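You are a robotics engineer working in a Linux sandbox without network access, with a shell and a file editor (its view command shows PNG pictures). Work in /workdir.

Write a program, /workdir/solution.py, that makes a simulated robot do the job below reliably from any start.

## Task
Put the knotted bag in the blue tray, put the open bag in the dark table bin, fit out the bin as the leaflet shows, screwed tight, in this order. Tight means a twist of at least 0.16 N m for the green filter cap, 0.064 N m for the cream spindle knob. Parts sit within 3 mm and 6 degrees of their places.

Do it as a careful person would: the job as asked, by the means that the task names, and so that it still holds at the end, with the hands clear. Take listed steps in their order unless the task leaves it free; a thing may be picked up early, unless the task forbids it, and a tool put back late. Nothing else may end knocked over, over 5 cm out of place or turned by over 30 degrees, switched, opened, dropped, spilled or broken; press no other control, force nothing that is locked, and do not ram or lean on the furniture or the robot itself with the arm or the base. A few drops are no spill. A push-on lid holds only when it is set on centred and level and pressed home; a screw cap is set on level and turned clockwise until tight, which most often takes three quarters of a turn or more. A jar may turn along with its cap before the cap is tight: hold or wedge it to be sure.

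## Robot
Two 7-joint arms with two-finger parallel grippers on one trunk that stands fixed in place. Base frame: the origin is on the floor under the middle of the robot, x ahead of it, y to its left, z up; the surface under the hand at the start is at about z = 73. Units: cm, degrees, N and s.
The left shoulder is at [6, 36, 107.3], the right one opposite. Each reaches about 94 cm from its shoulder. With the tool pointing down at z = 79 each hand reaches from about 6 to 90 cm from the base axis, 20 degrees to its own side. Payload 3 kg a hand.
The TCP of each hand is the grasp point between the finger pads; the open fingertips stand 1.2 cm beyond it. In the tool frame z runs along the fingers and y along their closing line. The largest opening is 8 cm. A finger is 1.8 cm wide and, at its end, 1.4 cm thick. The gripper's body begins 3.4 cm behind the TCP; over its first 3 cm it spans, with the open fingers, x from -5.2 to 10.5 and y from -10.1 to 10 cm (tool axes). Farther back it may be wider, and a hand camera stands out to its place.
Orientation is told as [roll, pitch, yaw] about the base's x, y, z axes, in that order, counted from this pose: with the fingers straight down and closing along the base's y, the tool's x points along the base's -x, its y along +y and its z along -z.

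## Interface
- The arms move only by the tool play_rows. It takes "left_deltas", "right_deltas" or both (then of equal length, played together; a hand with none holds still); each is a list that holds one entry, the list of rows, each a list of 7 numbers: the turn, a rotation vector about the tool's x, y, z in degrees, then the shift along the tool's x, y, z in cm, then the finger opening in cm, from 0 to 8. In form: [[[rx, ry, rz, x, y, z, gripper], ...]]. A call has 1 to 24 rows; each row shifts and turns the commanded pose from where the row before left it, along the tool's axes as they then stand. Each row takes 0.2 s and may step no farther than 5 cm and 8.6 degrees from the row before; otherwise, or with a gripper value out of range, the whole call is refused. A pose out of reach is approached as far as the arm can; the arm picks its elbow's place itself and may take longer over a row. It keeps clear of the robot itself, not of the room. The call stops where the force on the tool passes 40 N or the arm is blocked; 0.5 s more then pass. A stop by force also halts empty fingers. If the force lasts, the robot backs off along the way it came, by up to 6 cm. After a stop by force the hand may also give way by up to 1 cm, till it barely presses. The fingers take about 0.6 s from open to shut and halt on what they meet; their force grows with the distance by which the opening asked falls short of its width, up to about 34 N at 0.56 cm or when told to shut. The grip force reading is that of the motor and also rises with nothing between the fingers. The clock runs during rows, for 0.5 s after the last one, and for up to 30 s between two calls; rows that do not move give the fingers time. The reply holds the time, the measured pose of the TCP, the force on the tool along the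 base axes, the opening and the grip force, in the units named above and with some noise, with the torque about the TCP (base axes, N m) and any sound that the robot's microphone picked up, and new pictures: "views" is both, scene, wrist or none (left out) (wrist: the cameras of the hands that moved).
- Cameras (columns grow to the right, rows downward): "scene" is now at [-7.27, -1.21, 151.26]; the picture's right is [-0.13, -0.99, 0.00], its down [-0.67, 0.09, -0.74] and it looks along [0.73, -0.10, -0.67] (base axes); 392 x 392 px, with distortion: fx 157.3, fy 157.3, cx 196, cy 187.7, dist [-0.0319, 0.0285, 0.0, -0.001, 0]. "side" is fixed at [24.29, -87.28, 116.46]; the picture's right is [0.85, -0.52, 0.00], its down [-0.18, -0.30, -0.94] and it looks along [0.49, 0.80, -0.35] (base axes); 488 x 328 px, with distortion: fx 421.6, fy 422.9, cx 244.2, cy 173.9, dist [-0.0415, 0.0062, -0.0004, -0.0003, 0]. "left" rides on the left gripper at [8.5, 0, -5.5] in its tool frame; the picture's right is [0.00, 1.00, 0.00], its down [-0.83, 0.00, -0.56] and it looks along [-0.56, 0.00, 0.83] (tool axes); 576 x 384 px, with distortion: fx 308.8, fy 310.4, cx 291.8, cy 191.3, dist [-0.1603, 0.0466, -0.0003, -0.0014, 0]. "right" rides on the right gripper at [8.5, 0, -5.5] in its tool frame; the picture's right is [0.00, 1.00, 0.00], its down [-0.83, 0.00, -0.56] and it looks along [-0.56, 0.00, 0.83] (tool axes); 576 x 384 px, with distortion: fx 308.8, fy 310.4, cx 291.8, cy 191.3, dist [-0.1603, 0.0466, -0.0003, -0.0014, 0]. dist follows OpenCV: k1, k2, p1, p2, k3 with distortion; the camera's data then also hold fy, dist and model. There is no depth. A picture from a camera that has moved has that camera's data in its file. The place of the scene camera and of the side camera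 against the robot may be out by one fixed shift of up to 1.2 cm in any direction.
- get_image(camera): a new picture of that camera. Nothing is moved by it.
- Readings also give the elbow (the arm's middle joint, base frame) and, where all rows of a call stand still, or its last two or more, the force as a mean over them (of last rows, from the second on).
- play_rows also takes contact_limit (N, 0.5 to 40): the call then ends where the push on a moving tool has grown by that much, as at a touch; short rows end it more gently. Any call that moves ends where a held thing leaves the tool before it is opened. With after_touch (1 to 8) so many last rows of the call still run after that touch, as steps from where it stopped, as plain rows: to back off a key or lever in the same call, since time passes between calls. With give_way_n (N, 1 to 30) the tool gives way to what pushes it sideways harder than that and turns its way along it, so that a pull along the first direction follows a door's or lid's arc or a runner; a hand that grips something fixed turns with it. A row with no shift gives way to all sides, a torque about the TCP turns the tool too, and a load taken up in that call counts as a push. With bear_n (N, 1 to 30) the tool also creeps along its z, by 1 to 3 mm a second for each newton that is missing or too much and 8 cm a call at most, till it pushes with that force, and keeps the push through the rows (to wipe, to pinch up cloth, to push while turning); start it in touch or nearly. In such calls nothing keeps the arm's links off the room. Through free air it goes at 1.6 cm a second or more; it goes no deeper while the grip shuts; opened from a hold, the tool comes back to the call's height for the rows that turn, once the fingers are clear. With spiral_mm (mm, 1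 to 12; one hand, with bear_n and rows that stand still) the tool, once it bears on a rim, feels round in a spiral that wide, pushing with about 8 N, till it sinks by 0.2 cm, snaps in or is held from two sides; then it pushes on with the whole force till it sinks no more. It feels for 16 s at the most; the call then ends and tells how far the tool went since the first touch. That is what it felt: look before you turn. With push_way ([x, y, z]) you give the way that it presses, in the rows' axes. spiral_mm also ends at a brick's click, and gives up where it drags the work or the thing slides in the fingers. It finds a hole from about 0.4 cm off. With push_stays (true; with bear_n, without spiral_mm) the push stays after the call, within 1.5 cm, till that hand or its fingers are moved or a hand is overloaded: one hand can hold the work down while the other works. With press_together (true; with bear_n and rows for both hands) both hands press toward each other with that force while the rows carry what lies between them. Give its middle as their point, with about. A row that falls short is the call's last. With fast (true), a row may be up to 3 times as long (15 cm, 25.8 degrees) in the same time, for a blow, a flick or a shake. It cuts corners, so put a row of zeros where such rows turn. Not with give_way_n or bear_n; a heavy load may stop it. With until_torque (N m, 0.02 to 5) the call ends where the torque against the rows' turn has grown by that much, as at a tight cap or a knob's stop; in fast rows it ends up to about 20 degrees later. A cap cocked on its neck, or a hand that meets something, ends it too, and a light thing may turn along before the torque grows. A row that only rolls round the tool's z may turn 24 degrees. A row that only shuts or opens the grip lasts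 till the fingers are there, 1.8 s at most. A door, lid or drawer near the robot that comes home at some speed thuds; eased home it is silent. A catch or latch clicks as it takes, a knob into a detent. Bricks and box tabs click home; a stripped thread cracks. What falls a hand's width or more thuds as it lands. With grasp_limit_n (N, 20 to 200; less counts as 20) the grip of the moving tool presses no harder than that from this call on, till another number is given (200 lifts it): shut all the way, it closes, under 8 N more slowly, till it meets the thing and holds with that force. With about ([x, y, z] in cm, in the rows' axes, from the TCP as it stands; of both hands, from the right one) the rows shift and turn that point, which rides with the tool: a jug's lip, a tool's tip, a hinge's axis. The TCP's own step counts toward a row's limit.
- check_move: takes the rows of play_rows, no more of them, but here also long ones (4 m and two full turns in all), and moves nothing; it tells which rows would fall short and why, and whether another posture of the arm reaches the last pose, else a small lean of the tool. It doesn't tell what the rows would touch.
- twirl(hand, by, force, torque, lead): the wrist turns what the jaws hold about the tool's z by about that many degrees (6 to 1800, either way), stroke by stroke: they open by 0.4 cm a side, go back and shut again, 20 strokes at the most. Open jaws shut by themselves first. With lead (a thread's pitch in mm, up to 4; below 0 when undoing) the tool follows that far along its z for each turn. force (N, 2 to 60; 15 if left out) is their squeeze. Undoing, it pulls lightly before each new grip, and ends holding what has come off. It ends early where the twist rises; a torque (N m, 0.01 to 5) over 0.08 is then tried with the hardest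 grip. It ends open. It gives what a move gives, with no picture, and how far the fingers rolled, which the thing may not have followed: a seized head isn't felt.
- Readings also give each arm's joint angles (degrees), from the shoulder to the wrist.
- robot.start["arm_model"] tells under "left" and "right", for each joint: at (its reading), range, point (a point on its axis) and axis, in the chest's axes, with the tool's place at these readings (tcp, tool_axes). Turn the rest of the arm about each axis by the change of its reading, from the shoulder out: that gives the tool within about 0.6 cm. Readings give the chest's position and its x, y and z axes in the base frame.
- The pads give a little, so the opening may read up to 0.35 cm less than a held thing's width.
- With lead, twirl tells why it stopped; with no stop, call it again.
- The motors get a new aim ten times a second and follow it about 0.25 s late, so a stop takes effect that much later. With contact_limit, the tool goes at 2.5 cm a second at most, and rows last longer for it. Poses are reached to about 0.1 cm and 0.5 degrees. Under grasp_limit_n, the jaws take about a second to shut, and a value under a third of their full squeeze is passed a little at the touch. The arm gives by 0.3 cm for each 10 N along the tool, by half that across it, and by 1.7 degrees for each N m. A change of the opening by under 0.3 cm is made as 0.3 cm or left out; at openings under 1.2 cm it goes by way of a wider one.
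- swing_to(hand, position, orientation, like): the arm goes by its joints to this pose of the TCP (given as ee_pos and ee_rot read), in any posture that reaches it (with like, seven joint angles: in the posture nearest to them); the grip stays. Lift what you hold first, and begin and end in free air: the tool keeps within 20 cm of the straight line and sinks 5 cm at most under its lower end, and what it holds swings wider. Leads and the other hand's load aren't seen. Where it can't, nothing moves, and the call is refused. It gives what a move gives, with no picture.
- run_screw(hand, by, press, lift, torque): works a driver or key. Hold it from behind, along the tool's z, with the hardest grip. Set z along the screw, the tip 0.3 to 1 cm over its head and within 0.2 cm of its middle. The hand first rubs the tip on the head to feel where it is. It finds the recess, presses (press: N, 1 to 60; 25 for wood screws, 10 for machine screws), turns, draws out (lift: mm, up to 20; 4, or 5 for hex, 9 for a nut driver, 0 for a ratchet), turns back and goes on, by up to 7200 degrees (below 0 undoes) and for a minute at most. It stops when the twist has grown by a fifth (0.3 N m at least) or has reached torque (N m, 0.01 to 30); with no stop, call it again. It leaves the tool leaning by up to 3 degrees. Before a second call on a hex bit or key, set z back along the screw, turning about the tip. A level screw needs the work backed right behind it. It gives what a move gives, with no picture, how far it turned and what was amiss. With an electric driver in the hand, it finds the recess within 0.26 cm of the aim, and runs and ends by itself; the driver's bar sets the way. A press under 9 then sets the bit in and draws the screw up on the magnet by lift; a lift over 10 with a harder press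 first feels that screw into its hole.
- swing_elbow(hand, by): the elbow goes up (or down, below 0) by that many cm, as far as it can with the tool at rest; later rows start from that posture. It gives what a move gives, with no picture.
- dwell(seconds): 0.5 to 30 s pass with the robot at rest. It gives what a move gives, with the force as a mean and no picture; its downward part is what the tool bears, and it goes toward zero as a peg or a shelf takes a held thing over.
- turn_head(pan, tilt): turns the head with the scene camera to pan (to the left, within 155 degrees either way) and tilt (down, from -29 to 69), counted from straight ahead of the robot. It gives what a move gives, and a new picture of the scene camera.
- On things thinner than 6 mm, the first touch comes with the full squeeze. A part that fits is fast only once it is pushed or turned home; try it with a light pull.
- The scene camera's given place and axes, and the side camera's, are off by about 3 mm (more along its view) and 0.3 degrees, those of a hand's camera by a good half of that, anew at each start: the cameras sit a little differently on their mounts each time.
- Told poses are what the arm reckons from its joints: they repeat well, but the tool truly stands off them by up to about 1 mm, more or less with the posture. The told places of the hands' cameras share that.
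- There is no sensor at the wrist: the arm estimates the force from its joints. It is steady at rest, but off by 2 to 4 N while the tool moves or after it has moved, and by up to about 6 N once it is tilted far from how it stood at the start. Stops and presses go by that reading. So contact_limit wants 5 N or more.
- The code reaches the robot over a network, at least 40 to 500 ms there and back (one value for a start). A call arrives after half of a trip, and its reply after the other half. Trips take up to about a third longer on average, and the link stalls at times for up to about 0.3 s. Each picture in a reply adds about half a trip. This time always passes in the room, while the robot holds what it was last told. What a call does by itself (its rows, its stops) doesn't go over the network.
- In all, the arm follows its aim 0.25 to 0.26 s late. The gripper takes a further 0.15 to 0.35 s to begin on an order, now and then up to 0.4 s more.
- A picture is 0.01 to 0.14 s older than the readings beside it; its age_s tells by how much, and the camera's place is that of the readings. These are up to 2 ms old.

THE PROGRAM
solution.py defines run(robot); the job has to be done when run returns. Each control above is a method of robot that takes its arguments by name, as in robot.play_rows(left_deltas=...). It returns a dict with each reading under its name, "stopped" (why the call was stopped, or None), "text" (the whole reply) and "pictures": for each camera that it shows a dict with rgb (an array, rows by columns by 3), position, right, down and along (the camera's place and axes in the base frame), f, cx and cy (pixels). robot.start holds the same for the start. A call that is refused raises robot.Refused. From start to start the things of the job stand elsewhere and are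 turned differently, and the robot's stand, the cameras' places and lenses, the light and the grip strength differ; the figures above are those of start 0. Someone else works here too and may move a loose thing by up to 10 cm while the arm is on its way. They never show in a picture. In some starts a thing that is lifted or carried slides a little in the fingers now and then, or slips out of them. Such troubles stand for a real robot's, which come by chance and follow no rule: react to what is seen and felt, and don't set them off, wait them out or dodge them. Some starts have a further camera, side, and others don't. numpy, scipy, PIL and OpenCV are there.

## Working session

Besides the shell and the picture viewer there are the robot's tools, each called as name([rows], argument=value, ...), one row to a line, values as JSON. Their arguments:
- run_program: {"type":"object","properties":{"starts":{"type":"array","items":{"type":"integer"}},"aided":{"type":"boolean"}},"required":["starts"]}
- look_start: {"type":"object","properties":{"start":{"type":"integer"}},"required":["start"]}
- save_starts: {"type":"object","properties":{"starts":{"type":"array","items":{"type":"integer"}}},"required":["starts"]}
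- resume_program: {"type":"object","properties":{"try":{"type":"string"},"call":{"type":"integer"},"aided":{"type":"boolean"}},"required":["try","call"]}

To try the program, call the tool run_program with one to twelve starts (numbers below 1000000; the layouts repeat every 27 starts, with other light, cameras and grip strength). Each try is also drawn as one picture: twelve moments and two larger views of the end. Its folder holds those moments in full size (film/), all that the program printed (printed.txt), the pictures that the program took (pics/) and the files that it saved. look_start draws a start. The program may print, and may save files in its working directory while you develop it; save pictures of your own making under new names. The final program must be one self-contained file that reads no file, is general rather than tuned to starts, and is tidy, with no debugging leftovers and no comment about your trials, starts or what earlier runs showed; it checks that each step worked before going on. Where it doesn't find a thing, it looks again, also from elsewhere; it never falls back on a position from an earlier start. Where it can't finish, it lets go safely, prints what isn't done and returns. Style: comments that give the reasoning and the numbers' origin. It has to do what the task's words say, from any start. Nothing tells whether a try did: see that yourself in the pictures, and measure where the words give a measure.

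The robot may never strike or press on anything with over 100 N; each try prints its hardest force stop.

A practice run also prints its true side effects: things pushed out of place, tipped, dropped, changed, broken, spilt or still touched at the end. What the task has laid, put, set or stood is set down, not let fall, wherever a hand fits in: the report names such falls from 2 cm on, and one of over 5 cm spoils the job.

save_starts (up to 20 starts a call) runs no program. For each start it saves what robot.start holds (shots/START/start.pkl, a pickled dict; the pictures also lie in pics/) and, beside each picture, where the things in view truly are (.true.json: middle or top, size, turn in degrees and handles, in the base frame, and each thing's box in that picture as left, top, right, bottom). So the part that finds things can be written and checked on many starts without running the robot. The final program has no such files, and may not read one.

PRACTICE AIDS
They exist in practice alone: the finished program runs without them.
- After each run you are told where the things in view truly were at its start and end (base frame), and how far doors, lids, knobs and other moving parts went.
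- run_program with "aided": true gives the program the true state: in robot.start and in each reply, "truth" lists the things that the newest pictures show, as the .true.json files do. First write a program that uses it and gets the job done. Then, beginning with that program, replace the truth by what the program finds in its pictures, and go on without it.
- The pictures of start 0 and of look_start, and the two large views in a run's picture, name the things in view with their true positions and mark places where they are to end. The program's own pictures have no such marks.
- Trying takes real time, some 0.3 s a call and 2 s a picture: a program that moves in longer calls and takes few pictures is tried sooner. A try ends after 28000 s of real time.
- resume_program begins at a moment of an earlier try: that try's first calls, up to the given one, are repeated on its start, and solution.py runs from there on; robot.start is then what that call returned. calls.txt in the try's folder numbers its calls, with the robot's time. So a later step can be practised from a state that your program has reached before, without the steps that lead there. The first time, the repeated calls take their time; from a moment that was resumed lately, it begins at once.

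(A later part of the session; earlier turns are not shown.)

```bash
cd /workdir && cat src/60_job.py | head -420
```

```text
# ------------------------------------------------------------------- the job

ATTEMPTS = 5


class Job:
    def __init__(self, robot):
        self.scene = Scene()
        self.arms = [Arm(robot, "left"), Arm(robot, "right")]
        self.arm = self.arms[0]     # the one at work

    # ---- getting about

    def travel(self, arm, pos, axes):
        """Up as far as is needed, across, and down to the pose."""
        height = max(crossing_height(self.scene, arm, (pos, axes)), min(arm.pos[2], pos[2]))
        corners = [(np.r_[end[:2], height], turned) for end, turned in ((arm.pos, arm.axes), (pos, axes))
                   if height > end[2] + 0.2]
        arm.move(*corners, (pos, axes), step=2.5 if arm.held else 3.5)

    def descend(self, pos, axes, may_touch=0.0):
        """Go the last stretch slowly, ready to stop. Within may_touch of the end, a touch is no trouble."""
        arm = self.arm
        free = arm.play(arm.path((arm.pos, arm.axes), (pos, axes), 0.5), contact_limit=8.0)
        if not free and np.linalg.norm(pos - arm.pos) > may_touch:
            raise Trouble(f"the {arm.side} hand met something on its way down")

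    def park(self, arm):
        place = np.array([45.0, 47.0 * arm.outward, 105.0])
        if np.linalg.norm(arm.pos - place) > 3:
            self.travel(arm, place, tool_axes(0))

    def use(self, arm):
        """Let this arm work, with the other one out of its way."""
        self.park(next(other for other in self.arms if other is not arm))
        self.arm = arm

    # ---- finding things

    def look(self, arm):
        """Take a picture, and notice in it whether a held part has slid in the fingers."""
        view = arm.look()
        if arm.held and arm.held.kind not in BAGS:
            arm.held_pos, arm.held_axis = fit_load(arm, view)
        view.in_hand = [arm.load] if arm.held else []
        return view

    def lookouts(self):
        """Bring both cameras to one place after another high over the board, and yield their views."""
        for x, aside, z, pitch in ((62, 22, 116, 15), (68, 33, 112, 8), (56, 16, 108, 5), (52, 42, 112, 10)):
            middle = 0.0 if self.scene.bin.pos is None else np.clip(self.scene.bin.pos[1] - 5.5, -12, 12)
            # The hand that has farther to go inward waits for the other to make room.
            for arm in sorted(self.arms, key=lambda arm: (arm.pos[1] - middle) * arm.outward):
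                axes = tool_axes(0, pitch)
                arm.opening = arm.opening if arm.held else 8.0
                self.travel(arm, np.array([x, middle + aside * arm.outward, z]) - axes @ CAMERA_MOUNT, axes)
                if not arm.board_hue.any():
                    calibrate_camera(arm)
            yield [self.look(arm) for arm in self.arms]

    def survey(self, wanted, views=()):
        """Find things from above, from two places and more if need be; then look closely for the rest."""
        views, missing = list(views), list(wanted)
        for count, pair in enumerate(self.lookouts()):
            views += pair
            if count and not (missing := [thing for thing in missing if not self.find(thing, views)]):
                break
        for thing in missing:
            if thing.host is None or self.arm.held:
                raise Trouble(f"the {thing.name} is not to be seen")
            self.hunt(thing, views, [] if thing.pos is None else [thing.middle])
        return views

    def find(self, thing, views):
        """Find a thing in these views, where it was or standing elsewhere."""
        scene = self.scene
        if thing is scene.knotted_bag and scene.bin.pos is not None and scene.find_in_bin(views):
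            return True
        return scene.search(thing, views) if thing.pos is None else scene.follow(thing, views, or_search=True)

    def close_views(self, spot, least_height):
        """Two pictures of a spot from different sides, as near as the room allows."""
        scene, views = self.scene, []
        self.use(self.arms[int(spot[1] < scene.bin.pos[1] + 2.0)])
        arm = self.arm
        arm.opening = 8.0
        yaws, heights, pitches = (grid.ravel() for grid in np.meshgrid(
            yaws_of(arm)[::3], least_height + np.arange(0.0, 20.0, 4.0), (-10.0, 10.0)))
        axes = tool_axes(yaws, pitches)
        # The spot is to lie 22 degrees off the tool's axis: in the picture and clear of the fingers.
        sight = axes @ [-0.37, 0.0, 0.93]
        eyes = spot + sight * ((heights + 5.5) / sight[:, 2])[:, None]
        pos = eyes - axes @ CAMERA_MOUNT
        blocked = gaps(np.linspace(spot + 1.5 * UP, eyes, 12), scene.besides()).min(axis=0) < 0
        costs = (risk(arm, pos - 2.0 * UP, axes, 8.0, scene.besides(), ()) + 0.05 * heights + 3.0 * blocked
                 + np.where(arm.spare_reach(pos, axes) < 0.5, np.inf, 0.0))
        for _ in range(2):
            best = (costs + 0.002 * np.abs(yaws - arm.angles(arm.axes)[0])).argmin()
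            if np.isfinite(costs[best]):
                self.travel(arm, pos[best], axes[best])
                views.append(arm.look())
                costs = costs + 2.0 * (np.cos(np.radians(yaws - yaws[best])) > 0.3)
        return views

    def hunt(self, part, views, spots):
        """Find a part that may have fallen: go and look where these views suggest it, and at these spots."""
        scene, kind, visited, best = self.scene, part.kind, [], Fit(0.15, None, np.eye(3), 0.0)
        part.pos = part.rests_on = None
        due = all(earlier.seated for earlier in scene.parts[:scene.parts.index(part)])
        suspects = [(fit.merit, part.placed(fit.pos, fit.axes).middle) for fit in scene.make_out(part, views)]
        for _, spot in sorted(suspects + [(0.25, spot) for spot in spots], key=lambda suspect: -suspect[0]):
            if best.merit < 0.35 and len(visited) < 5 and all(np.linalg.norm(spot - other) > 4.0 for other in visited):
                visited.append(spot)
                if close := self.close_views(spot, max(kind.height, 2 * kind.radius, 5.0) + 4.0):
                    if due and np.linalg.norm(spot - part.home) < 10.0 and scene.find_in_seat(part, close):
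                        return
                    best = max([best, *scene.make_out(part, close, spot)], key=lambda fit: fit.merit)
        if best.pos is None:
            raise Trouble(f"the {part.name} is not to be seen")
        part.pos, part.axes, part.askew = best.pos, best.axes, True

    def notice_changes(self, view, *known):
        """Find the loose parts anew that are in this view no longer where they were. True if there are any."""
        changed = False
        for thing in self.scene.besides(*known):
            if thing.host and not thing.rests_on and not thing.askew:
                before = thing.pos
                score, share = self.scene.colour_score(thing, [view], thing.pos, thing.axes)
                if share > 0.7 and score < 0.3 and self.find(thing, [view]):
                    changed |= np.linalg.norm(thing.pos - before) > 1.0
        return changed

    # ---- taking a part

    def arms_for(self, part):
        """Both arms, first the one on the side of the bin where the part and its seat are."""
        on_left = part.pos[1] + part.home[1] > 2 * self.scene.bin.pos[1]
        return self.arms if on_left else self.arms[::-1]

    def choose_grip(self, part):
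        """A grip that takes the part to its seat, else one from which it can be set down better."""
        part.last_seen = part.middle
        planners = [plan_grip] * bool(part.tilt < 35) + [plan_rescue]
        return next((grip for planner, arm in itertools.product(planners, self.arms_for(part))
                     if (grip := planner(self.scene, arm, part))), None)

    def pin_down(self, part, views):
        """See exactly where the part is. True if that is about where it was thought to be."""
        scene, before = self.scene, part.placed(part.pos, part.axes)
        if part is scene.knotted_bag and part.rests_on is scene.bin:
            seen = scene.follow(scene.bin, views[-1:]) and scene.find_in_bin(views[:1])
        else:
            seen = scene.follow(part, views[-1:], or_search=True)
            if seen and len(views) > 1 and np.linalg.norm(part.pos - before.pos) < 0.7:
                scene.follow(part, views, 0.4)
        if not seen:
            raise Trouble(f"the {part.name} is no longer where it was")
        return np.linalg.norm(part.middle - before.middle) < 1.0 and angle_between(part.axes, before.axes) < 10

    def draw_nearer(self, lid, spot, way, axes):
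        """Slide the lid toward the robot with the fingertips on its near side."""
        arm = self.arm
        arm.opening = 8.0
        self.travel(arm, lid.pos + spot + 12.0 * UP, axes)
        if self.pin_down(lid, [arm.look()]):
            arm.opening = 0.0
            self.descend(lid.pos + spot + 0.8 * UP, axes)
            if not arm.feel(-1.6 * UP):
                raise Trouble(f"the fingertips do not meet the {lid.name}")
            arm.shift(-7.0 * GIVE * UP)
            arm.shift(way, step=0.5)
            arm.shift((2.0 + 7.0 * GIVE) * UP)
            lid.pos = lid.pos + way

    def come_down_on(self, part, grip):
        """Bring the open jaws round the part, looking twice on the way. False if it has moved meanwhile."""
        arm, kind = self.arm, part.kind

        def pose(lift):
            way = part.axes[:, 2] if part.tilt < 35 else UP
            return part.at(*grip.pos) + min(lift, 4.0) * way + max(lift - 4.0, 0.0) * UP, part.axes @ grip.axes

        arm.opening = 8.0
        self.travel(arm, *pose(max(8.0, BOARD_Z + 13.0 - pose(0.0)[0][2])))
        views = [arm.look()]
        if not self.pin_down(part, views) or self.notice_changes(views[0], part):
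            return False
        arm.opening = grip.opening
        self.descend(*pose(1.0 + (kind.height - kind.grip if part.tilt < 35 else kind.radius + 1.3)))
        if not self.pin_down(part, views + [arm.look()]):
            return False
        self.descend(*pose(0.0))
        arm.settle(*pose(0.0), within=0.08)
        return True

    def take(self, part):
        """Grip the part. Returns the grip."""
        scene, kind = self.scene, part.kind
        for _ in range(8):
            grip = self.choose_grip(part)
            hard = kind is LID and part.tilt < 4 and (grip is None or grip.cost > 0.8)
            if hard and (drag := plan_drag(scene, self.arms_for(part)[0], part)):
                self.use(self.arms_for(part)[0])
                self.draw_nearer(part, *drag[1:])
                continue
            if grip is None:
                raise Trouble(f"no grip on the {part.name} is free and in reach")
            self.use(grip.arm)
            if self.come_down_on(part, grip):
                break
        else:
            raise Trouble(f"the {part.name} is never where it was last seen")
        arm = self.arm
        arm.close_on(part, grip.widths)
        # The jaws centre the part and set it square between them.
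        arm.held_pos, axis = (part.pos - arm.pos) @ arm.axes, part.axes[:, 2] @ arm.axes
        arm.held_pos[1] = -grip.pos @ grip.axes[:, 1]
        arm.held_axis = unit(axis * ([0, 1, 0] if abs(axis[1]) > 0.7 else [1, 0, 1]))
        if not part.seated:
            part.pos = part.rests_on = None
        return grip

    # ---- setting a part down

    def let_go(self, by=1.0):
        self.arm.held = None
        self.arm.jaws(min(self.arm.width + by, 8.0))

    def set_aside(self):
        """Set the held part on a free spot of the board, upright if the grip allows it."""
        arm, part = self.arm, self.arm.held
        self.look(arm)
        plan = plan_set_down(self.scene, arm, part, arm.held_pos, arm.held_axis, arm.width + 1.0)
        if plan is None:
            raise Trouble(f"there is no room to set the {part.name} down")
        self.travel(arm, plan[1] + 3.0 * UP, plan[2])
        arm.feel(-4.4 * UP)
        load = arm.load
        self.let_go()
        part.pos, part.axes = load.pos, load.axes
        arm.move((arm.pos + (part.kind.radius + 4.0) * UP, arm.axes), step=1.5)
        # It drops onto the face that is nearest to level.
        axis = load.axes[:, 2]
        axis = unit(axis * [1, 1, 0]) if abs(axis[2]) < 0.7 else UP if axis[2] > 0 or part.kind in REVERSIBLE else -UP
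        height = part.kind.height / 2
        part.pos = np.r_[load.middle[:2], BOARD_Z + (height if axis[2] else part.kind.radius)] - height * axis
        part.axes, part.askew = swing(UP, axis), bool(axis[2] < 1)

    def sight_seat(self, yaw):
        """Hover with the part short of its seat and then over it, and pin the seat down.

        Returns how far above the seat the rim is on which the part would land if it missed.
        """
        scene, arm, part = self.scene, self.arm, self.arm.held
        kind, host = part.kind, part.host
        stack = [thing for thing in scene.besides() if thing.base is host.base]
        rim = floor_under(part.home, stack, kind.radius) - part.home[2]
        # Set back from the camera, the part doesn't hide the seat; one held by its wall is aside anyway.
        for share in (0.0,) if kind.grip_radius or kind in BAGS else (1.0, 0.5, 0.0):
            back = share * min(kind.radius, 3.0) * tool_axes(yaw)[:, 0]
            foot = part.home + (rim + 3.0) * UP - 1.3 * back
            pos, axes = arm.pose_for(foot, yaw)
            if (risk(arm, pos[None], axes[None], arm.width, scene.besides(), ())[0] < 0.6
                    and gaps(foot + kind.hull, scene.besides()).min() > 0.3):
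                break
        for _ in range(4):
            before, views = part.home, []
            for offset in ((rim + 5.0) * UP - back, (rim + 1.2) * UP):
                pose = arm.pose_for(part.home + offset, yaw)
                if views:
                    self.descend(*pose)
                else:
                    self.travel(arm, *pose)
                views.append(self.look(arm))
                if not scene.follow(host, views, 1.0 / len(views)) or np.linalg.norm(part.home - before) > 0.9:
                    self.survey([host.base])
                    break
            else:
                return rim
        raise Trouble(f"the {host.name} is never where it was last seen")

    def insert(self, yaw):
        """Lower the part into its seat. Where it lands on the rim, try again a little to each side.

        The seats have about a millimetre of play, and the bin would slide if the part were rubbed about on it.
        """
        arm, part = self.arm, self.arm.held
        rim = self.sight_seat(yaw)
        tries = np.vstack([lathe((radius, rim + 0.35), np.linspace(0, 2 * np.pi, count, endpoint=False))
                           for radius, count in ((0.0, 1), (0.11, 6), (0.22, 11))])
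        for offset in tries:
            arm.settle(*arm.pose_for(part.home + offset, yaw))
            arm.feel(-(rim + 1.0) * UP)
            if arm.load.pos[2] - part.home[2] < rim - 0.3:
                arm.feel(-(arm.load.pos[2] - part.home[2] + 1.4) * UP, limit=22.0 if part.kind in (RING, LID) else 12.0)
                if arm.load.pos[2] - part.home[2] < 0.3:
                    return
            arm.shift((part.home[2] + offset[2] - arm.load.pos[2]) * UP, step=0.5)
        raise Trouble(f"the {part.name} does not go into its seat")

    def lower_bag(self, yaw):
        arm, bag = self.arm, self.arm.held
        if bag.kind is KNOTTED_BAG:
            rim = self.sight_seat(yaw)
            arm.feel(-(rim + 2.2) * UP)
            if abs(arm.load.pos[2] - bag.home[2]) > 2.0:
                raise Trouble(f"the {bag.name} does not reach the floor of the {bag.host.name}")
            return
        # The open bag hangs a little toward the pinch. The fingers widen upward, so at the end the
        # pinch goes inward to pass the rim; the film yields.
        side = np.sign(arm.held_pos[1])
        arm.held_pos[1] = 4.4 * side
        self.sight_seat(yaw)
        for pinch, height in ((4.4, 4.5), (3.0, 0.2)):
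            arm.held_pos[1] = pinch * side
            self.descend(*arm.pose_for(bag.home + height * UP, yaw), may_touch=1.5)

    # ---- screwing

    def stroke(self, part, by, press, shut=True, pieces=1):
        """Turn the hand clockwise about the part's axis. Returns torques and openings after each piece of the way."""
        arm, thread, readings = self.arm, THREADS[part.kind], []
        options = {"bear_n": press, "push_way": [float(v) for v in -arm.axes[2]]} if press else {}
        if shut and not arm.held:
            arm.close_on(part, part.kind.widths, thread.squeeze)
        angles = np.linspace(0, by / pieces, int(by / pieces / 8.0) + 2)[1:]
        for piece in range(pieces):
            lever = (arm.pos - part.pos) * [1, 1, 0]
            poses = [(arm.pos - lever + turn(UP, -a) @ lever, turn(UP, -a) @ arm.axes) for a in angles]
            rest = [(arm.pos, arm.axes)] * (3 if press and not piece else 0)     # time for the push to build up
            if not arm.play(rest + poses, **options):
                raise Trouble(f"the hand was stopped while turning the {part.name} ({arm.stopped})")
            readings.append((arm.torque[2], arm.width))
        if press:
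            arm.shift(press * GIVE * UP)
        return np.transpose(readings)

    def screw(self, part, pitch):
        """Run the part down its thread, stroke by stroke, until it bears the twist that the task asks."""
        scene, arm, thread = self.scene, self.arm, THREADS[part.kind]
        first, last = longest_stroke(arm, seat_risks(scene, arm, part, pitch))
        scene.move(part, arm.load.pos, np.eye(3))      # the fingers know its place better than the camera

        def go_back():
            arm.held, arm.opening = None, part.kind.widths[1] + 0.7
            here = arm.pos, arm.axes
            arm.play([here] + arm.path(here, grip_pose(part.kind, part.home, UP, first, pitch), 1.0))

        for count in itertools.count(1):
            if first <= last or part.turned > thread.length + 720:
                part.turned = 0.0
                raise Trouble(f"the {part.name} does not get tight")
            go_back()
            if count % 15 == 0:
                # Many short strokes can walk the loose bin along the pads.
                fit = scene.fit(part, [arm.look()], part.home, np.eye(3), 0.7)
                if fit.edges > 0.6 and np.linalg.norm(fit.pos - part.home) > 0.3:
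                    scene.move(part, part.pos + fit.pos - part.home, np.eye(3))
                    go_back()
            # A light push starts the thread.
            self.stroke(part, first - last, thread.press if part.kind is CAP or part.turned < 120 else 0.0)
            part.turned += first - last
            if part.turned > thread.length:
                # The torque reading has an offset that changes with the posture, so the same slow turn
                # is made with open and with shut jaws. The pads slip over the part in jerks; the peaks count.
                way = min(first - last, 30.0)
                go_back()
                idle, _ = self.stroke(part, way, 0.0, shut=False, pieces=6)
                go_back()
                loaded, widths = self.stroke(part, way, thread.press * (part.kind is CAP), pieces=6)
                part.turned += way
                twist = np.mean(np.sort(loaded)[-3:] - np.sort(idle)[-3:])
                # That reading is only good to 0.1 N m. The knob gives a second sign: where it stands still,
                # its corners force the slipping jaws apart, and the pads slip at over twice its twist.
                if twist > thread.twist + 0.1 or part.kind is KNOB and np.ptp(widths) > 0.07:
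                    return

    # ---- the steps

    def fit(self, part):
        """Bring one part to its seat, fasten it, and see that it is there."""
        scene, screwed = self.scene, part.kind in THREADS
        if part.seated and not screwed:
            return
        for _ in range(5):
            grip = self.take(part)
            if grip.yaw is not None:
                break
            self.set_aside()
        else:
            raise Trouble(f"the {part.name} can't be stood up")
        arm = self.arm
        if part.kind in BAGS:
            self.lower_bag(grip.yaw)
        elif not part.seated:
            self.insert(grip.yaw)
        part.pos, part.axes, part.rests_on = part.home, np.eye(3), part.host
        if screwed:
            self.screw(part, grip.pitch)
        self.let_go(by=4.0 if part.kind is KNOTTED_BAG else 1.0)
        arm.shift(4.0 * UP)
        arm.opening = 8.0
        arm.move((arm.pos + 4.0 * UP, arm.axes))
        views = [arm.look()]
        if not (scene.find_in_seat(part, views) or scene.follow(part.base, views) and scene.find_in_seat(part, views)):
            raise Trouble(f"the {part.name} does not show in its place")

    def free_hand(self):
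        """Get the working hand empty and clear, without dropping anything."""
        arm = self.arm
        if arm.held and not arm.held.seated:
            return self.set_aside()
        if arm.force[2] > 8.0:
            arm.shift(arm.force[2] * GIVE * UP)
        self.let_go()
        arm.shift(np.clip(104.0 - arm.pos[2], 0.0, 10.0) * UP, step=1.5)

    def recover(self, part):
```

```bash
cd /workdir && sed -n 420,470p src/60_job.py; cat src/20_things.py
```

```text
    def recover(self, part):
        """After a trouble, find out anew where everything is."""
        scene = self.scene
        self.free_hand()
        under_hand = np.r_[self.arm.pos[:2], floor_under(self.arm.pos, scene.besides())]
        spot = under_hand if part.pos is None else part.middle
        views = self.survey([thing for thing in scene.things if thing is not part and not thing.seated])
        if not (part is scene.knotted_bag and scene.find_in_bin(views)):
            self.hunt(part, views, [spot, part.home])

    def run(self):
        """Do the steps in order. Returns the parts that are not done."""
        parts = self.scene.parts
        try:
            self.survey(self.scene.things)
        except Trouble as trouble:
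            print(f"Cannot begin: {trouble}.")
            return parts
        for index, part in enumerate(parts):
            for attempt in range(ATTEMPTS):
                try:
                    if attempt:
                        self.recover(part)
                    self.fit(part)
                    break
                except Trouble as trouble:
                    print(f"Trouble with the {part.name}: {trouble}.")
            else:
                return parts[index:]
        return []

    def withdraw(self):
        try:
            if self.arm.held:
                self.free_hand()
            for arm in self.arms:
                self.park(arm)
        except Trouble as trouble:
            print(f"Could not withdraw: {trouble}.")


def run(robot):
    job = Job(robot)
    left_over = job.run()
    job.withdraw()
    print("Not done: " + ", ".join(part.name for part in left_over) if left_over else "All parts are in place.")


# ---------------------------------------------------------------- the things

TABLE_Z = 73.0
BOARD_Z = TABLE_Z + 0.9     # the work board is 9 mm thick
WORK_X, WORK_Y = (48.0, 94.0), (-62.0, 62.0)    # the part of the table that the hands reach
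FREE_X, FREE_Y = (-12.5, 12.5), (-40.0, 31.0)   # the board as counted from the bin, less 5 cm at its edges

# Ranges of log brightness, log(green / red) and log(green / blue), each less that of the beige
# board in the same picture, which takes out exposure and colour cast. Measured on the parts.
COLOURS = {
    "green": ((-1.5, 0.7), (0.26, 0.8), (0.45, 1.3)),
    "fir": ((-1.5, -0.1), (0.5, 1.1), (0.3, 0.7)),
    "lime": ((-0.9, 0.6), (0.11, 0.21), (0.22, 0.62)),
    "cream": ((0.08, 0.9), (0.015, 0.06), (-0.09, -0.03)),
    "pale": ((-0.5, 0.6), (-0.01, 0.12), (-0.11, 0.05)),
    "dark": ((-2.5, -0.3), (0.01, 0.1), (-0.23, -0.08)),
    "black": ((-3.5, -0.6), (-0.03, 0.2), (-0.23, 0.15)),
    "blue": ((-0.8, 0.6), (0.24, 0.39), (-0.36, -0.21)),
    "teal": ((-1.4, 0.4), (0.42, 1.2), (-0.16, -0.01)),
    "wood": ((-0.9, 0.4), (-0.25, -0.1), (0.1, 0.31)),
    "straw": ((-1.2, -0.2), (-0.12, -0.01), (0.08, 0.27)),
}


class Kind:
    """The shape of a thing, and how it is held.

    outline: (radius, height, colour of the next stretch) from the middle of the foot outward,
        up and over the top; the thing is this line turned about its axis.
    extras:  more such outlines, each with its place on the thing.
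    slab:    half length, half width, height and colour of a rectangular base.
    grip:    height above the foot at which the lowest corner of the fingertips is to be.
    grip_radius: for things taken by their wall, the wall's distance from the axis.
    widths:  the least and the most that the jaws read when they hold it.
    holds:   more places to grip it once it has fallen over, as height and widths.
    """

    def __init__(self, name, outline, extras=(), slab=None, grip=0.0, grip_radius=0.0, widths=(0.0, 0.0), holds=()):
        self.name, self.slab = name, slab
        self.grip, self.grip_radius, self.widths = grip, grip_radius, widths
        self.pieces = [((0.0, 0.0), outline)] + list(extras)
        self.radius = max(point[0] for point in outline)
        self.height = max(point[1] for point in outline)
        self.holds = [(min(grip + 1.0, self.height - 0.9), widths), *holds]
        self.colour = [point[2] for point in outline if point[2] != "pale"][-1]
        self.faces = [np.array(column) for column in zip(*itertools.chain(*self.stretches()))][:4]
        self.paint, self.surround = self._colour_samples()
        self.hull = np.vstack([lathe(point, np.linspace(0, 2 * np.pi, 8 + 3 * int(point[0]), endpoint=False))
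                               for point in outline])

    def stretches(self):
        """Each straight stretch of the outlines: place, its two ends, its outward normal, its colour."""
        for place, outline in self.pieces:
            yield [(np.array([*place, 0.0]), np.array(a[:2], float), np.array(b[:2], float),
                    unit(np.array([b[1] - a[1], a[0] - b[0]], float)), a[2]) for a, b in zip(outline, outline[1:])]

    def _colour_samples(self):
        """Points on the surface with their normal, area and colour; and points just off each corner
        of the outline with the normals of the two faces that meet there."""
        paint, surround = [], []
        round_about = np.linspace(0, 2 * np.pi, 8, endpoint=False)
        for piece in itertools.islice(self.stretches(), 1):
            for place, a, b, normal, colour in piece:
                length = np.linalg.norm(b - a)
                for share in ((0.25, 0.75) if length > 1.4 else (0.5,)):
                    middle = a + share * (b - a)
                    for point, facing in zip(lathe(middle, round_about + share), lathe(normal, round_about + share)):
                        paint.append((place + point, facing, middle[0] * min(length, max(1.4, length / 2)), colour))
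            for (place, _, b, before, _), (_, _, _, after, _) in zip(piece, piece[1:]):
                if before[0] * after[1] - before[1] * after[0] > 0.3 and before[0] + after[0] > 0 and not self.slab:
                    off = b + (0.5 + 0.1 * self.radius) * unit(before + after)
                    surround += zip(place + lathe(off, round_about), lathe(before, round_about),
                                    lathe(after, round_about))
        if self.slab:
            half_x, half_y, top, colour, middle = self.slab
            for x, y in itertools.product(np.linspace(-0.9, 0.9, 5), repeat=2):
                point = np.array([middle[0] + x * half_x, middle[1] + y * half_y, top])
                paint.append((point, UP, half_x * half_y / 6, colour))
                if max(abs(x), abs(y)) > 0.8:
                    surround.append((point + 2.4 * np.array([x, y, 0]), UP, -UP))
        return [np.array(column) for column in zip(*paint)], [np.array(column) for column in zip(*surround)]

    def hides(self, points, eye, swell=-0.03):
        """Which points have a face of the thing, moved out by swell, between them and eye (in its frame)."""
        place, a, b, normal = self.faces
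        start, way = points[..., None, :] - place, unit(eye - points)[..., None, :]
        # Each face is a cone: outward * radius + upward * height = level. Solve for the line of sight.
        (outward, upward), level = normal.T, (normal * a).sum(axis=1) + swell
        rest, fall = level - upward * start[..., 2], upward * way[..., 2]
        square = outward ** 2 * (way[..., :2] ** 2).sum(axis=-1) - fall ** 2 + 1e-12
        half = outward ** 2 * (start[..., :2] * way[..., :2]).sum(axis=-1) + rest * fall
        root = np.sqrt(np.maximum(half ** 2 - square * (outward ** 2 * (start[..., :2] ** 2).sum(axis=-1) - rest ** 2), 0))
        # Of the two crossings, this is the one where the face looks toward the eye.
        distance = (np.sign(outward) * root - half) / square
        met = start + distance[..., None] * way
        flat = np.stack([np.hypot(met[..., 0], met[..., 1]), met[..., 2]], axis=-1)
        length = np.linalg.norm(b - a, axis=1)
        along = ((flat - (a + b) / 2) * (b - a)).sum(axis=-1) / length
        on_face = (np.abs((flat * normal).sum(axis=-1) - level) < 1e-3) & (np.abs(along) < length / 2 + max(swell, 0))
        between = (distance > 0.15) & (distance < np.linalg.norm(eye - points, axis=-1, keepdims=True))
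        return (on_face & between).any(axis=-1)

    def edges(self, eye):
        """Points and directions of the edges that show from eye, all in the thing's own frame."""
        points, directions = [], []
        for piece in self.stretches():
            seen_from = eye - piece[0][0]
            bearing, away = np.arctan2(seen_from[1], seen_from[0]), np.hypot(*seen_from[:2])
            for (place, _, b, before, colour), (_, _, _, after, next_colour) in zip(piece, piece[1:]):
                angles = bearing + np.linspace(0, 2 * np.pi, int(12 + 14 * b[0]), endpoint=False)
                rim = lathe(b, angles)
                sight = unit(seen_from - rim)
                one, other = ((lathe(normal, angles) * sight).sum(1) for normal in (before, after))
                shows = one * other < 0
                if colour != next_colour or before @ after < 0.5:
                    shows |= (one > 0) & (other > 0)
                points.append(place + rim[shows])
                directions.append(lathe((1.0, 0.0), angles + np.pi / 2)[shows])
            for place, a, b, normal, _ in piece:
                # A wall shows as two lines, where the line of sight grazes it.
                cosine = (normal @ a - normal[1] * seen_from[2]) / (normal[0] * away + 1e-9)
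                count = int(np.linalg.norm(b - a) / 0.3)
                if abs(cosine) < 1 and normal[0] > 0 and count:
                    for angle in bearing + np.array([[-1.0], [1.0]]) * np.arccos(cosine):
                        low, high = lathe(a, angle), lathe(b, angle)
                        points.append(place + low + (np.arange(count)[:, None] + 0.5) / count * (high - low))
                        directions.append(np.repeat(unit(high - low), count, axis=0))
        if self.slab:
            half_x, half_y, top, _, middle = self.slab
            corners = np.array([(middle[0] + x * half_x, middle[1] + y * half_y, top)
                                for x, y in ((-1, -1), (1, -1), (1, 1), (-1, 1), (-1, -1))])
            for a, b in zip(corners, corners[1:]):
                points.append(a + np.linspace(0.1, 0.9, 25)[:, None] * (b - a))
                directions.append(np.tile(unit(b - a), (25, 1)))
        return np.vstack(points), np.vstack(directions)


def lathe(point, angles):
    """A (radius, height) pair turned about the z axis by each of the angles."""
    return np.stack([point[0] * np.cos(angles), point[0] * np.sin(angles), np.full(len(angles), point[1])], axis=1)


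def socket(inner, top):
    return [(inner + 0.31, 1.5, "dark"), (inner + 0.31, top, "dark"), (inner, top, "dark"), (inner, 1.5, "dark")]


# All sizes were measured in close pictures of the parts. The bin's frame has its origin under
# the middle of the drum; its y axis points from the sockets to the drum.
SPINDLES = ((-3.3, -10.2), (3.3, -10.2))
BRUSH_SOCKET, BOTTLE_SOCKET = (-3.3, -15.5), (3.3, -15.5)
SPINDLE = [(0.37, 1.8, "pale"), (0.37, 8.0, "pale"), (0.3, 8.1, "pale"), (0.3, 9.4, "pale"), (0, 9.4, "pale")]

BIN = Kind("bin", [(5.8, 1.5, "black"), (6.55, 14.6, "dark"), (6.3, 14.6, "black"), (5.55, 1.6, "black"),
                   (0, 1.6, "dark")],
           extras=[(BRUSH_SOCKET, socket(2.04, 3.0)), (BOTTLE_SOCKET, socket(1.64, 3.82)),
                   (SPINDLES[0], SPINDLE), (SPINDLES[1], SPINDLE)],
           slab=(7.2, 13.0, 1.35, "dark", (0.0, -5.5)))
TRAY = Kind("tray", [(5.0, 0.4, "blue"), (0, 0.4, "blue")], slab=(6.45, 6.45, 3.45, "blue", (0.0, 0.0)))
KNOTTED_BAG = Kind("knotted bag", [(0, 0, "green"), (3.4, 0, "green"), (4.6, 3.0, "green"), (4.6, 7.5, "green"),
                                   (3.3, 10.0, "green"), (0.9, 12.4, "green"), (1.9, 16.5, "green"),
                                   (0, 16.5, "green")], grip=13.0, widths=(1.0, 3.2))
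OPEN_BAG = Kind("open bag", [(0, 0, "green"), (4.0, 0, "green"), (5.0, 10.9, "green"), (4.95, 10.9, "green"),
                             (4.0, 0.5, "pale"), (2.6, 0.3, "green"), (0, 0.3, "green")],
                grip=9.15, grip_radius=4.9, widths=(0.06, 0.7))
RING = Kind("rim ring", [(5.58, 0, "lime"), (6.15, 0, "lime"), (6.15, 0.8, "lime"), (6.91, 0.8, "lime"),
                         (6.91, 1.9, "lime"), (6.76, 2.2, "lime"), (5.63, 2.2, "lime"), (5.58, 0, "lime"),
                         (6.15, 0, "lime")], grip=0.7, grip_radius=6.23, widths=(1.1, 1.8))
LID = Kind("lid", [(5.4, 0.7, "pale"), (6.7, 0.7, "pale"), (6.69, 1.08, "cream"), (1.93, 1.67, "pale"),
                   (1.93, 3.6, "cream"), (1.58, 3.6, "pale"), (1.58, 2.6, "pale")], grip=2.1, widths=(3.5, 4.1))
FILTER = Kind("filter", [(0, 0, "dark"), (1.4, 0, "dark"), (1.5, 0.13, "dark"), (1.5, 2.02, "dark"),
                         (1.4, 2.2, "dark"), (0, 2.2, "dark")], grip=1.1, widths=(2.6, 3.2))
CAP = Kind("filter cap", [(0, 2.3, "black"), (2.04, 2.3, "black"), (2.04, 0, "lime"), (2.46, 0.03, "lime"),
                          (2.45, 2.66, "lime"), (0, 2.7, "lime")], grip=0.8, widths=(4.5, 5.2))
ROLL = Kind("bag roll", [(0.47, 0, "green"), (1.75, 0.05, "green"), (1.76, 1.58, "fir"), (1.77, 1.96, "pale"),
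                         (1.77, 4.23, "fir"), (1.76, 4.6, "green"), (1.75, 6.15, "green"), (0.47, 6.2, "green"),
                         (0.47, 5.9, "green")],
            grip=4.4, widths=(3.1, 3.7), holds=[(3.1, (3.1, 3.7)), (0.9, (3.1, 3.7))])
KNOB = Kind("spindle knob", [(0, 0, "pale"), (0.89, 0, "pale"), (0.9, 0.5, "pale"), (1.37, 0.51, "pale"),
                             (1.38, 1.62, "cream"), (1.08, 1.9, "cream"), (0, 1.9, "cream")],
            grip=0.45, widths=(2.4, 3.0))
BRUSH = Kind("brush", [(0, 0, "straw"), (1.85, 0, "straw"), (1.8, 2.0, "wood"), (1.95, 2.5, "wood"),
                       (1.93, 3.2, "wood"), (1.54, 3.6, "wood"), (0.87, 4.0, "wood"), (0.87, 5.2, "wood"),
                       (1.42, 5.85, "wood"), (1.43, 7.05, "wood"), (1.24, 7.36, "wood"), (0.63, 7.7, "wood"),
                       (0, 7.72, "wood")], grip=5.4, widths=(2.4, 3.1), holds=[(2.6, (3.4, 4.1))])
BOTTLE = Kind("scent bottle", [(0, 0, "pale"), (1.43, 0, "pale"), (1.59, 0.25, "pale"), (1.59, 6.55, "pale"),
                               (0.8, 7.5, "pale"), (1.07, 7.71, "teal"), (1.08, 9.6, "teal"), (0.94, 9.8, "teal"),
                               (0, 9.8, "teal")],
              grip=7.8, widths=(1.7, 2.3), holds=[(5.5, (2.8, 3.4)), (3.4, (2.8, 3.4)), (1.3, (2.8, 3.4))])
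BAGS = (KNOTTED_BAG, OPEN_BAG)
REVERSIBLE = (FILTER, ROLL)     # the same at both ends

# length: degrees from the start of the thread to its end; lead: cm for each turn; twist: what the
# task calls tight. The lid turns along under its cap at about 0.018 N m for each N that presses
# it down, so 25 N hold it against well over twice that twist. The knob is squeezed lightly: then
# the pads slip at about 0.4 N m, which spares its thread.
Thread = collections.namedtuple("Thread", "length lead twist press squeeze")
THREADS = {CAP: Thread(530.0, 0.3, 0.16, 25.0, 200), KNOB: Thread(2140.0, 0.1, 0.064, 7.0, 20)}


class Thing:
    """A thing of the job: where the middle of its foot is, how it is turned, and where it belongs.

    seat is the place for its foot in the frame of its host.
    """

    def __init__(self, kind, host=None, seat=None):
        self.kind, self.name = kind, kind.name
        self.host, self.seat = host, seat
        self.pos, self.axes = None, np.eye(3)       # no place while it is in a hand or lost
        self.last_seen = None       # its middle when a grip on it was last planned
        self.rests_on = None        # the thing that it stands in or on, if any
        self.turned = 0.0           # how far it has been screwed on
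        self.askew = kind is RING   # it may lean: the ring can lie over the board's edge, and so can what fell

    def placed(self, pos, axes):
        """A double of the thing at another pose."""
        double = copy.copy(self)
        double.pos, double.axes = pos, axes
        return double

    @property
    def seated(self):
        return self.host is not None and self.rests_on is self.host

    @property
    def middle(self):
        return self.at(0, 0, self.kind.height / 2)

    @property
    def tilt(self):
        return np.degrees(np.arccos(np.clip(self.axes[2, 2], -1, 1)))

    @property
    def home(self):
        """Where its foot belongs; for a screwed part, at the depth that it has reached on the thread."""
        thread = THREADS.get(self.kind)
        rest = thread.lead * max(thread.length - self.turned, 0) / 360 if thread else 0.0
        return self.host.at(*self.seat) + rest * UP

    @property
    def base(self):
        """The lowest thing of the stack that it is part of."""
        return self.rests_on.base if self.rests_on else self

    def rides_on(self, thing):
        return self.rests_on is not None and (self.rests_on is thing or self.rests_on.rides_on(thing))

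    def at(self, x, y, z):
        return self.pos + self.axes @ np.array([x, y, z])

    def columns(self):
        """The room it takes, as upright columns: x, y, half length, half width, turn, corner radius, top."""
        columns, lean = [], np.sin(np.radians(self.tilt))
        for place, outline in self.kind.pieces:
            levels = [(r, z) for r, z, _ in outline if r > 0]
            if lean < 0.2:
                levels = [(r, z) for r, z in levels if not any(s >= r - 0.05 and (h - z) * self.axes[2, 2] > 0
                                                               for s, h in levels)]
            else:
                levels += [np.mean(pair, axis=0) for pair in zip(levels, levels[1:])]
            for radius, height in levels:
                x, y, z = self.at(*place, height)
                columns.append((x, y, 0.0, 0.0, 0.0, radius, z + radius * lean))
        if self.kind.slab:
            half_x, half_y, top, _, middle = self.kind.slab
            x, y, z = self.at(*middle, top + 0.1)
            columns.append((x, y, half_x, half_y, np.arctan2(self.axes[1, 0], self.axes[0, 0]), 0.0, z))
        return columns


def aside_and_above(points, things):
    """For each point and each column of the things: how far the point is beside it, and above it."""
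    board = (0.0, 0.0, 0.0, 0.0, 0.0, 999.0, BOARD_Z)
    columns = [board] + [column for thing in things for column in thing.columns()]
    x, y, half_x, half_y, angle, radius, top = np.array(columns, np.float32).T
    points = points.astype(np.float32)
    dx, dy = points[..., 0, None] - x, points[..., 1, None] - y
    along = np.abs(dx * np.cos(angle) + dy * np.sin(angle)) - half_x
    across = np.abs(dy * np.cos(angle) - dx * np.sin(angle)) - half_y
    aside = np.hypot(np.maximum(along, 0), np.maximum(across, 0)) + np.minimum(np.maximum(along, across), 0) - radius
    return aside, points[..., 2, None] - top


def floor_under(points, things, radius=0.0):
    """The height of the highest of the things, or else of the board, within radius of each point."""
    aside, above = aside_and_above(points, things)
    return points[..., 2] - np.where(aside < radius, above, np.inf).min(axis=-1)


def gaps(points, things, board=False):
    """Each point's distance from the nearest of the things (or the board); below 0 inside one."""
    aside, above = aside_and_above(points, things)
    distance = np.hypot(np.maximum(aside, 0), np.maximum(above, 0)) + np.minimum(np.maximum(aside, above), 0)
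    return distance[..., 0 if board else 1:].min(axis=-1, initial=np.inf)
```

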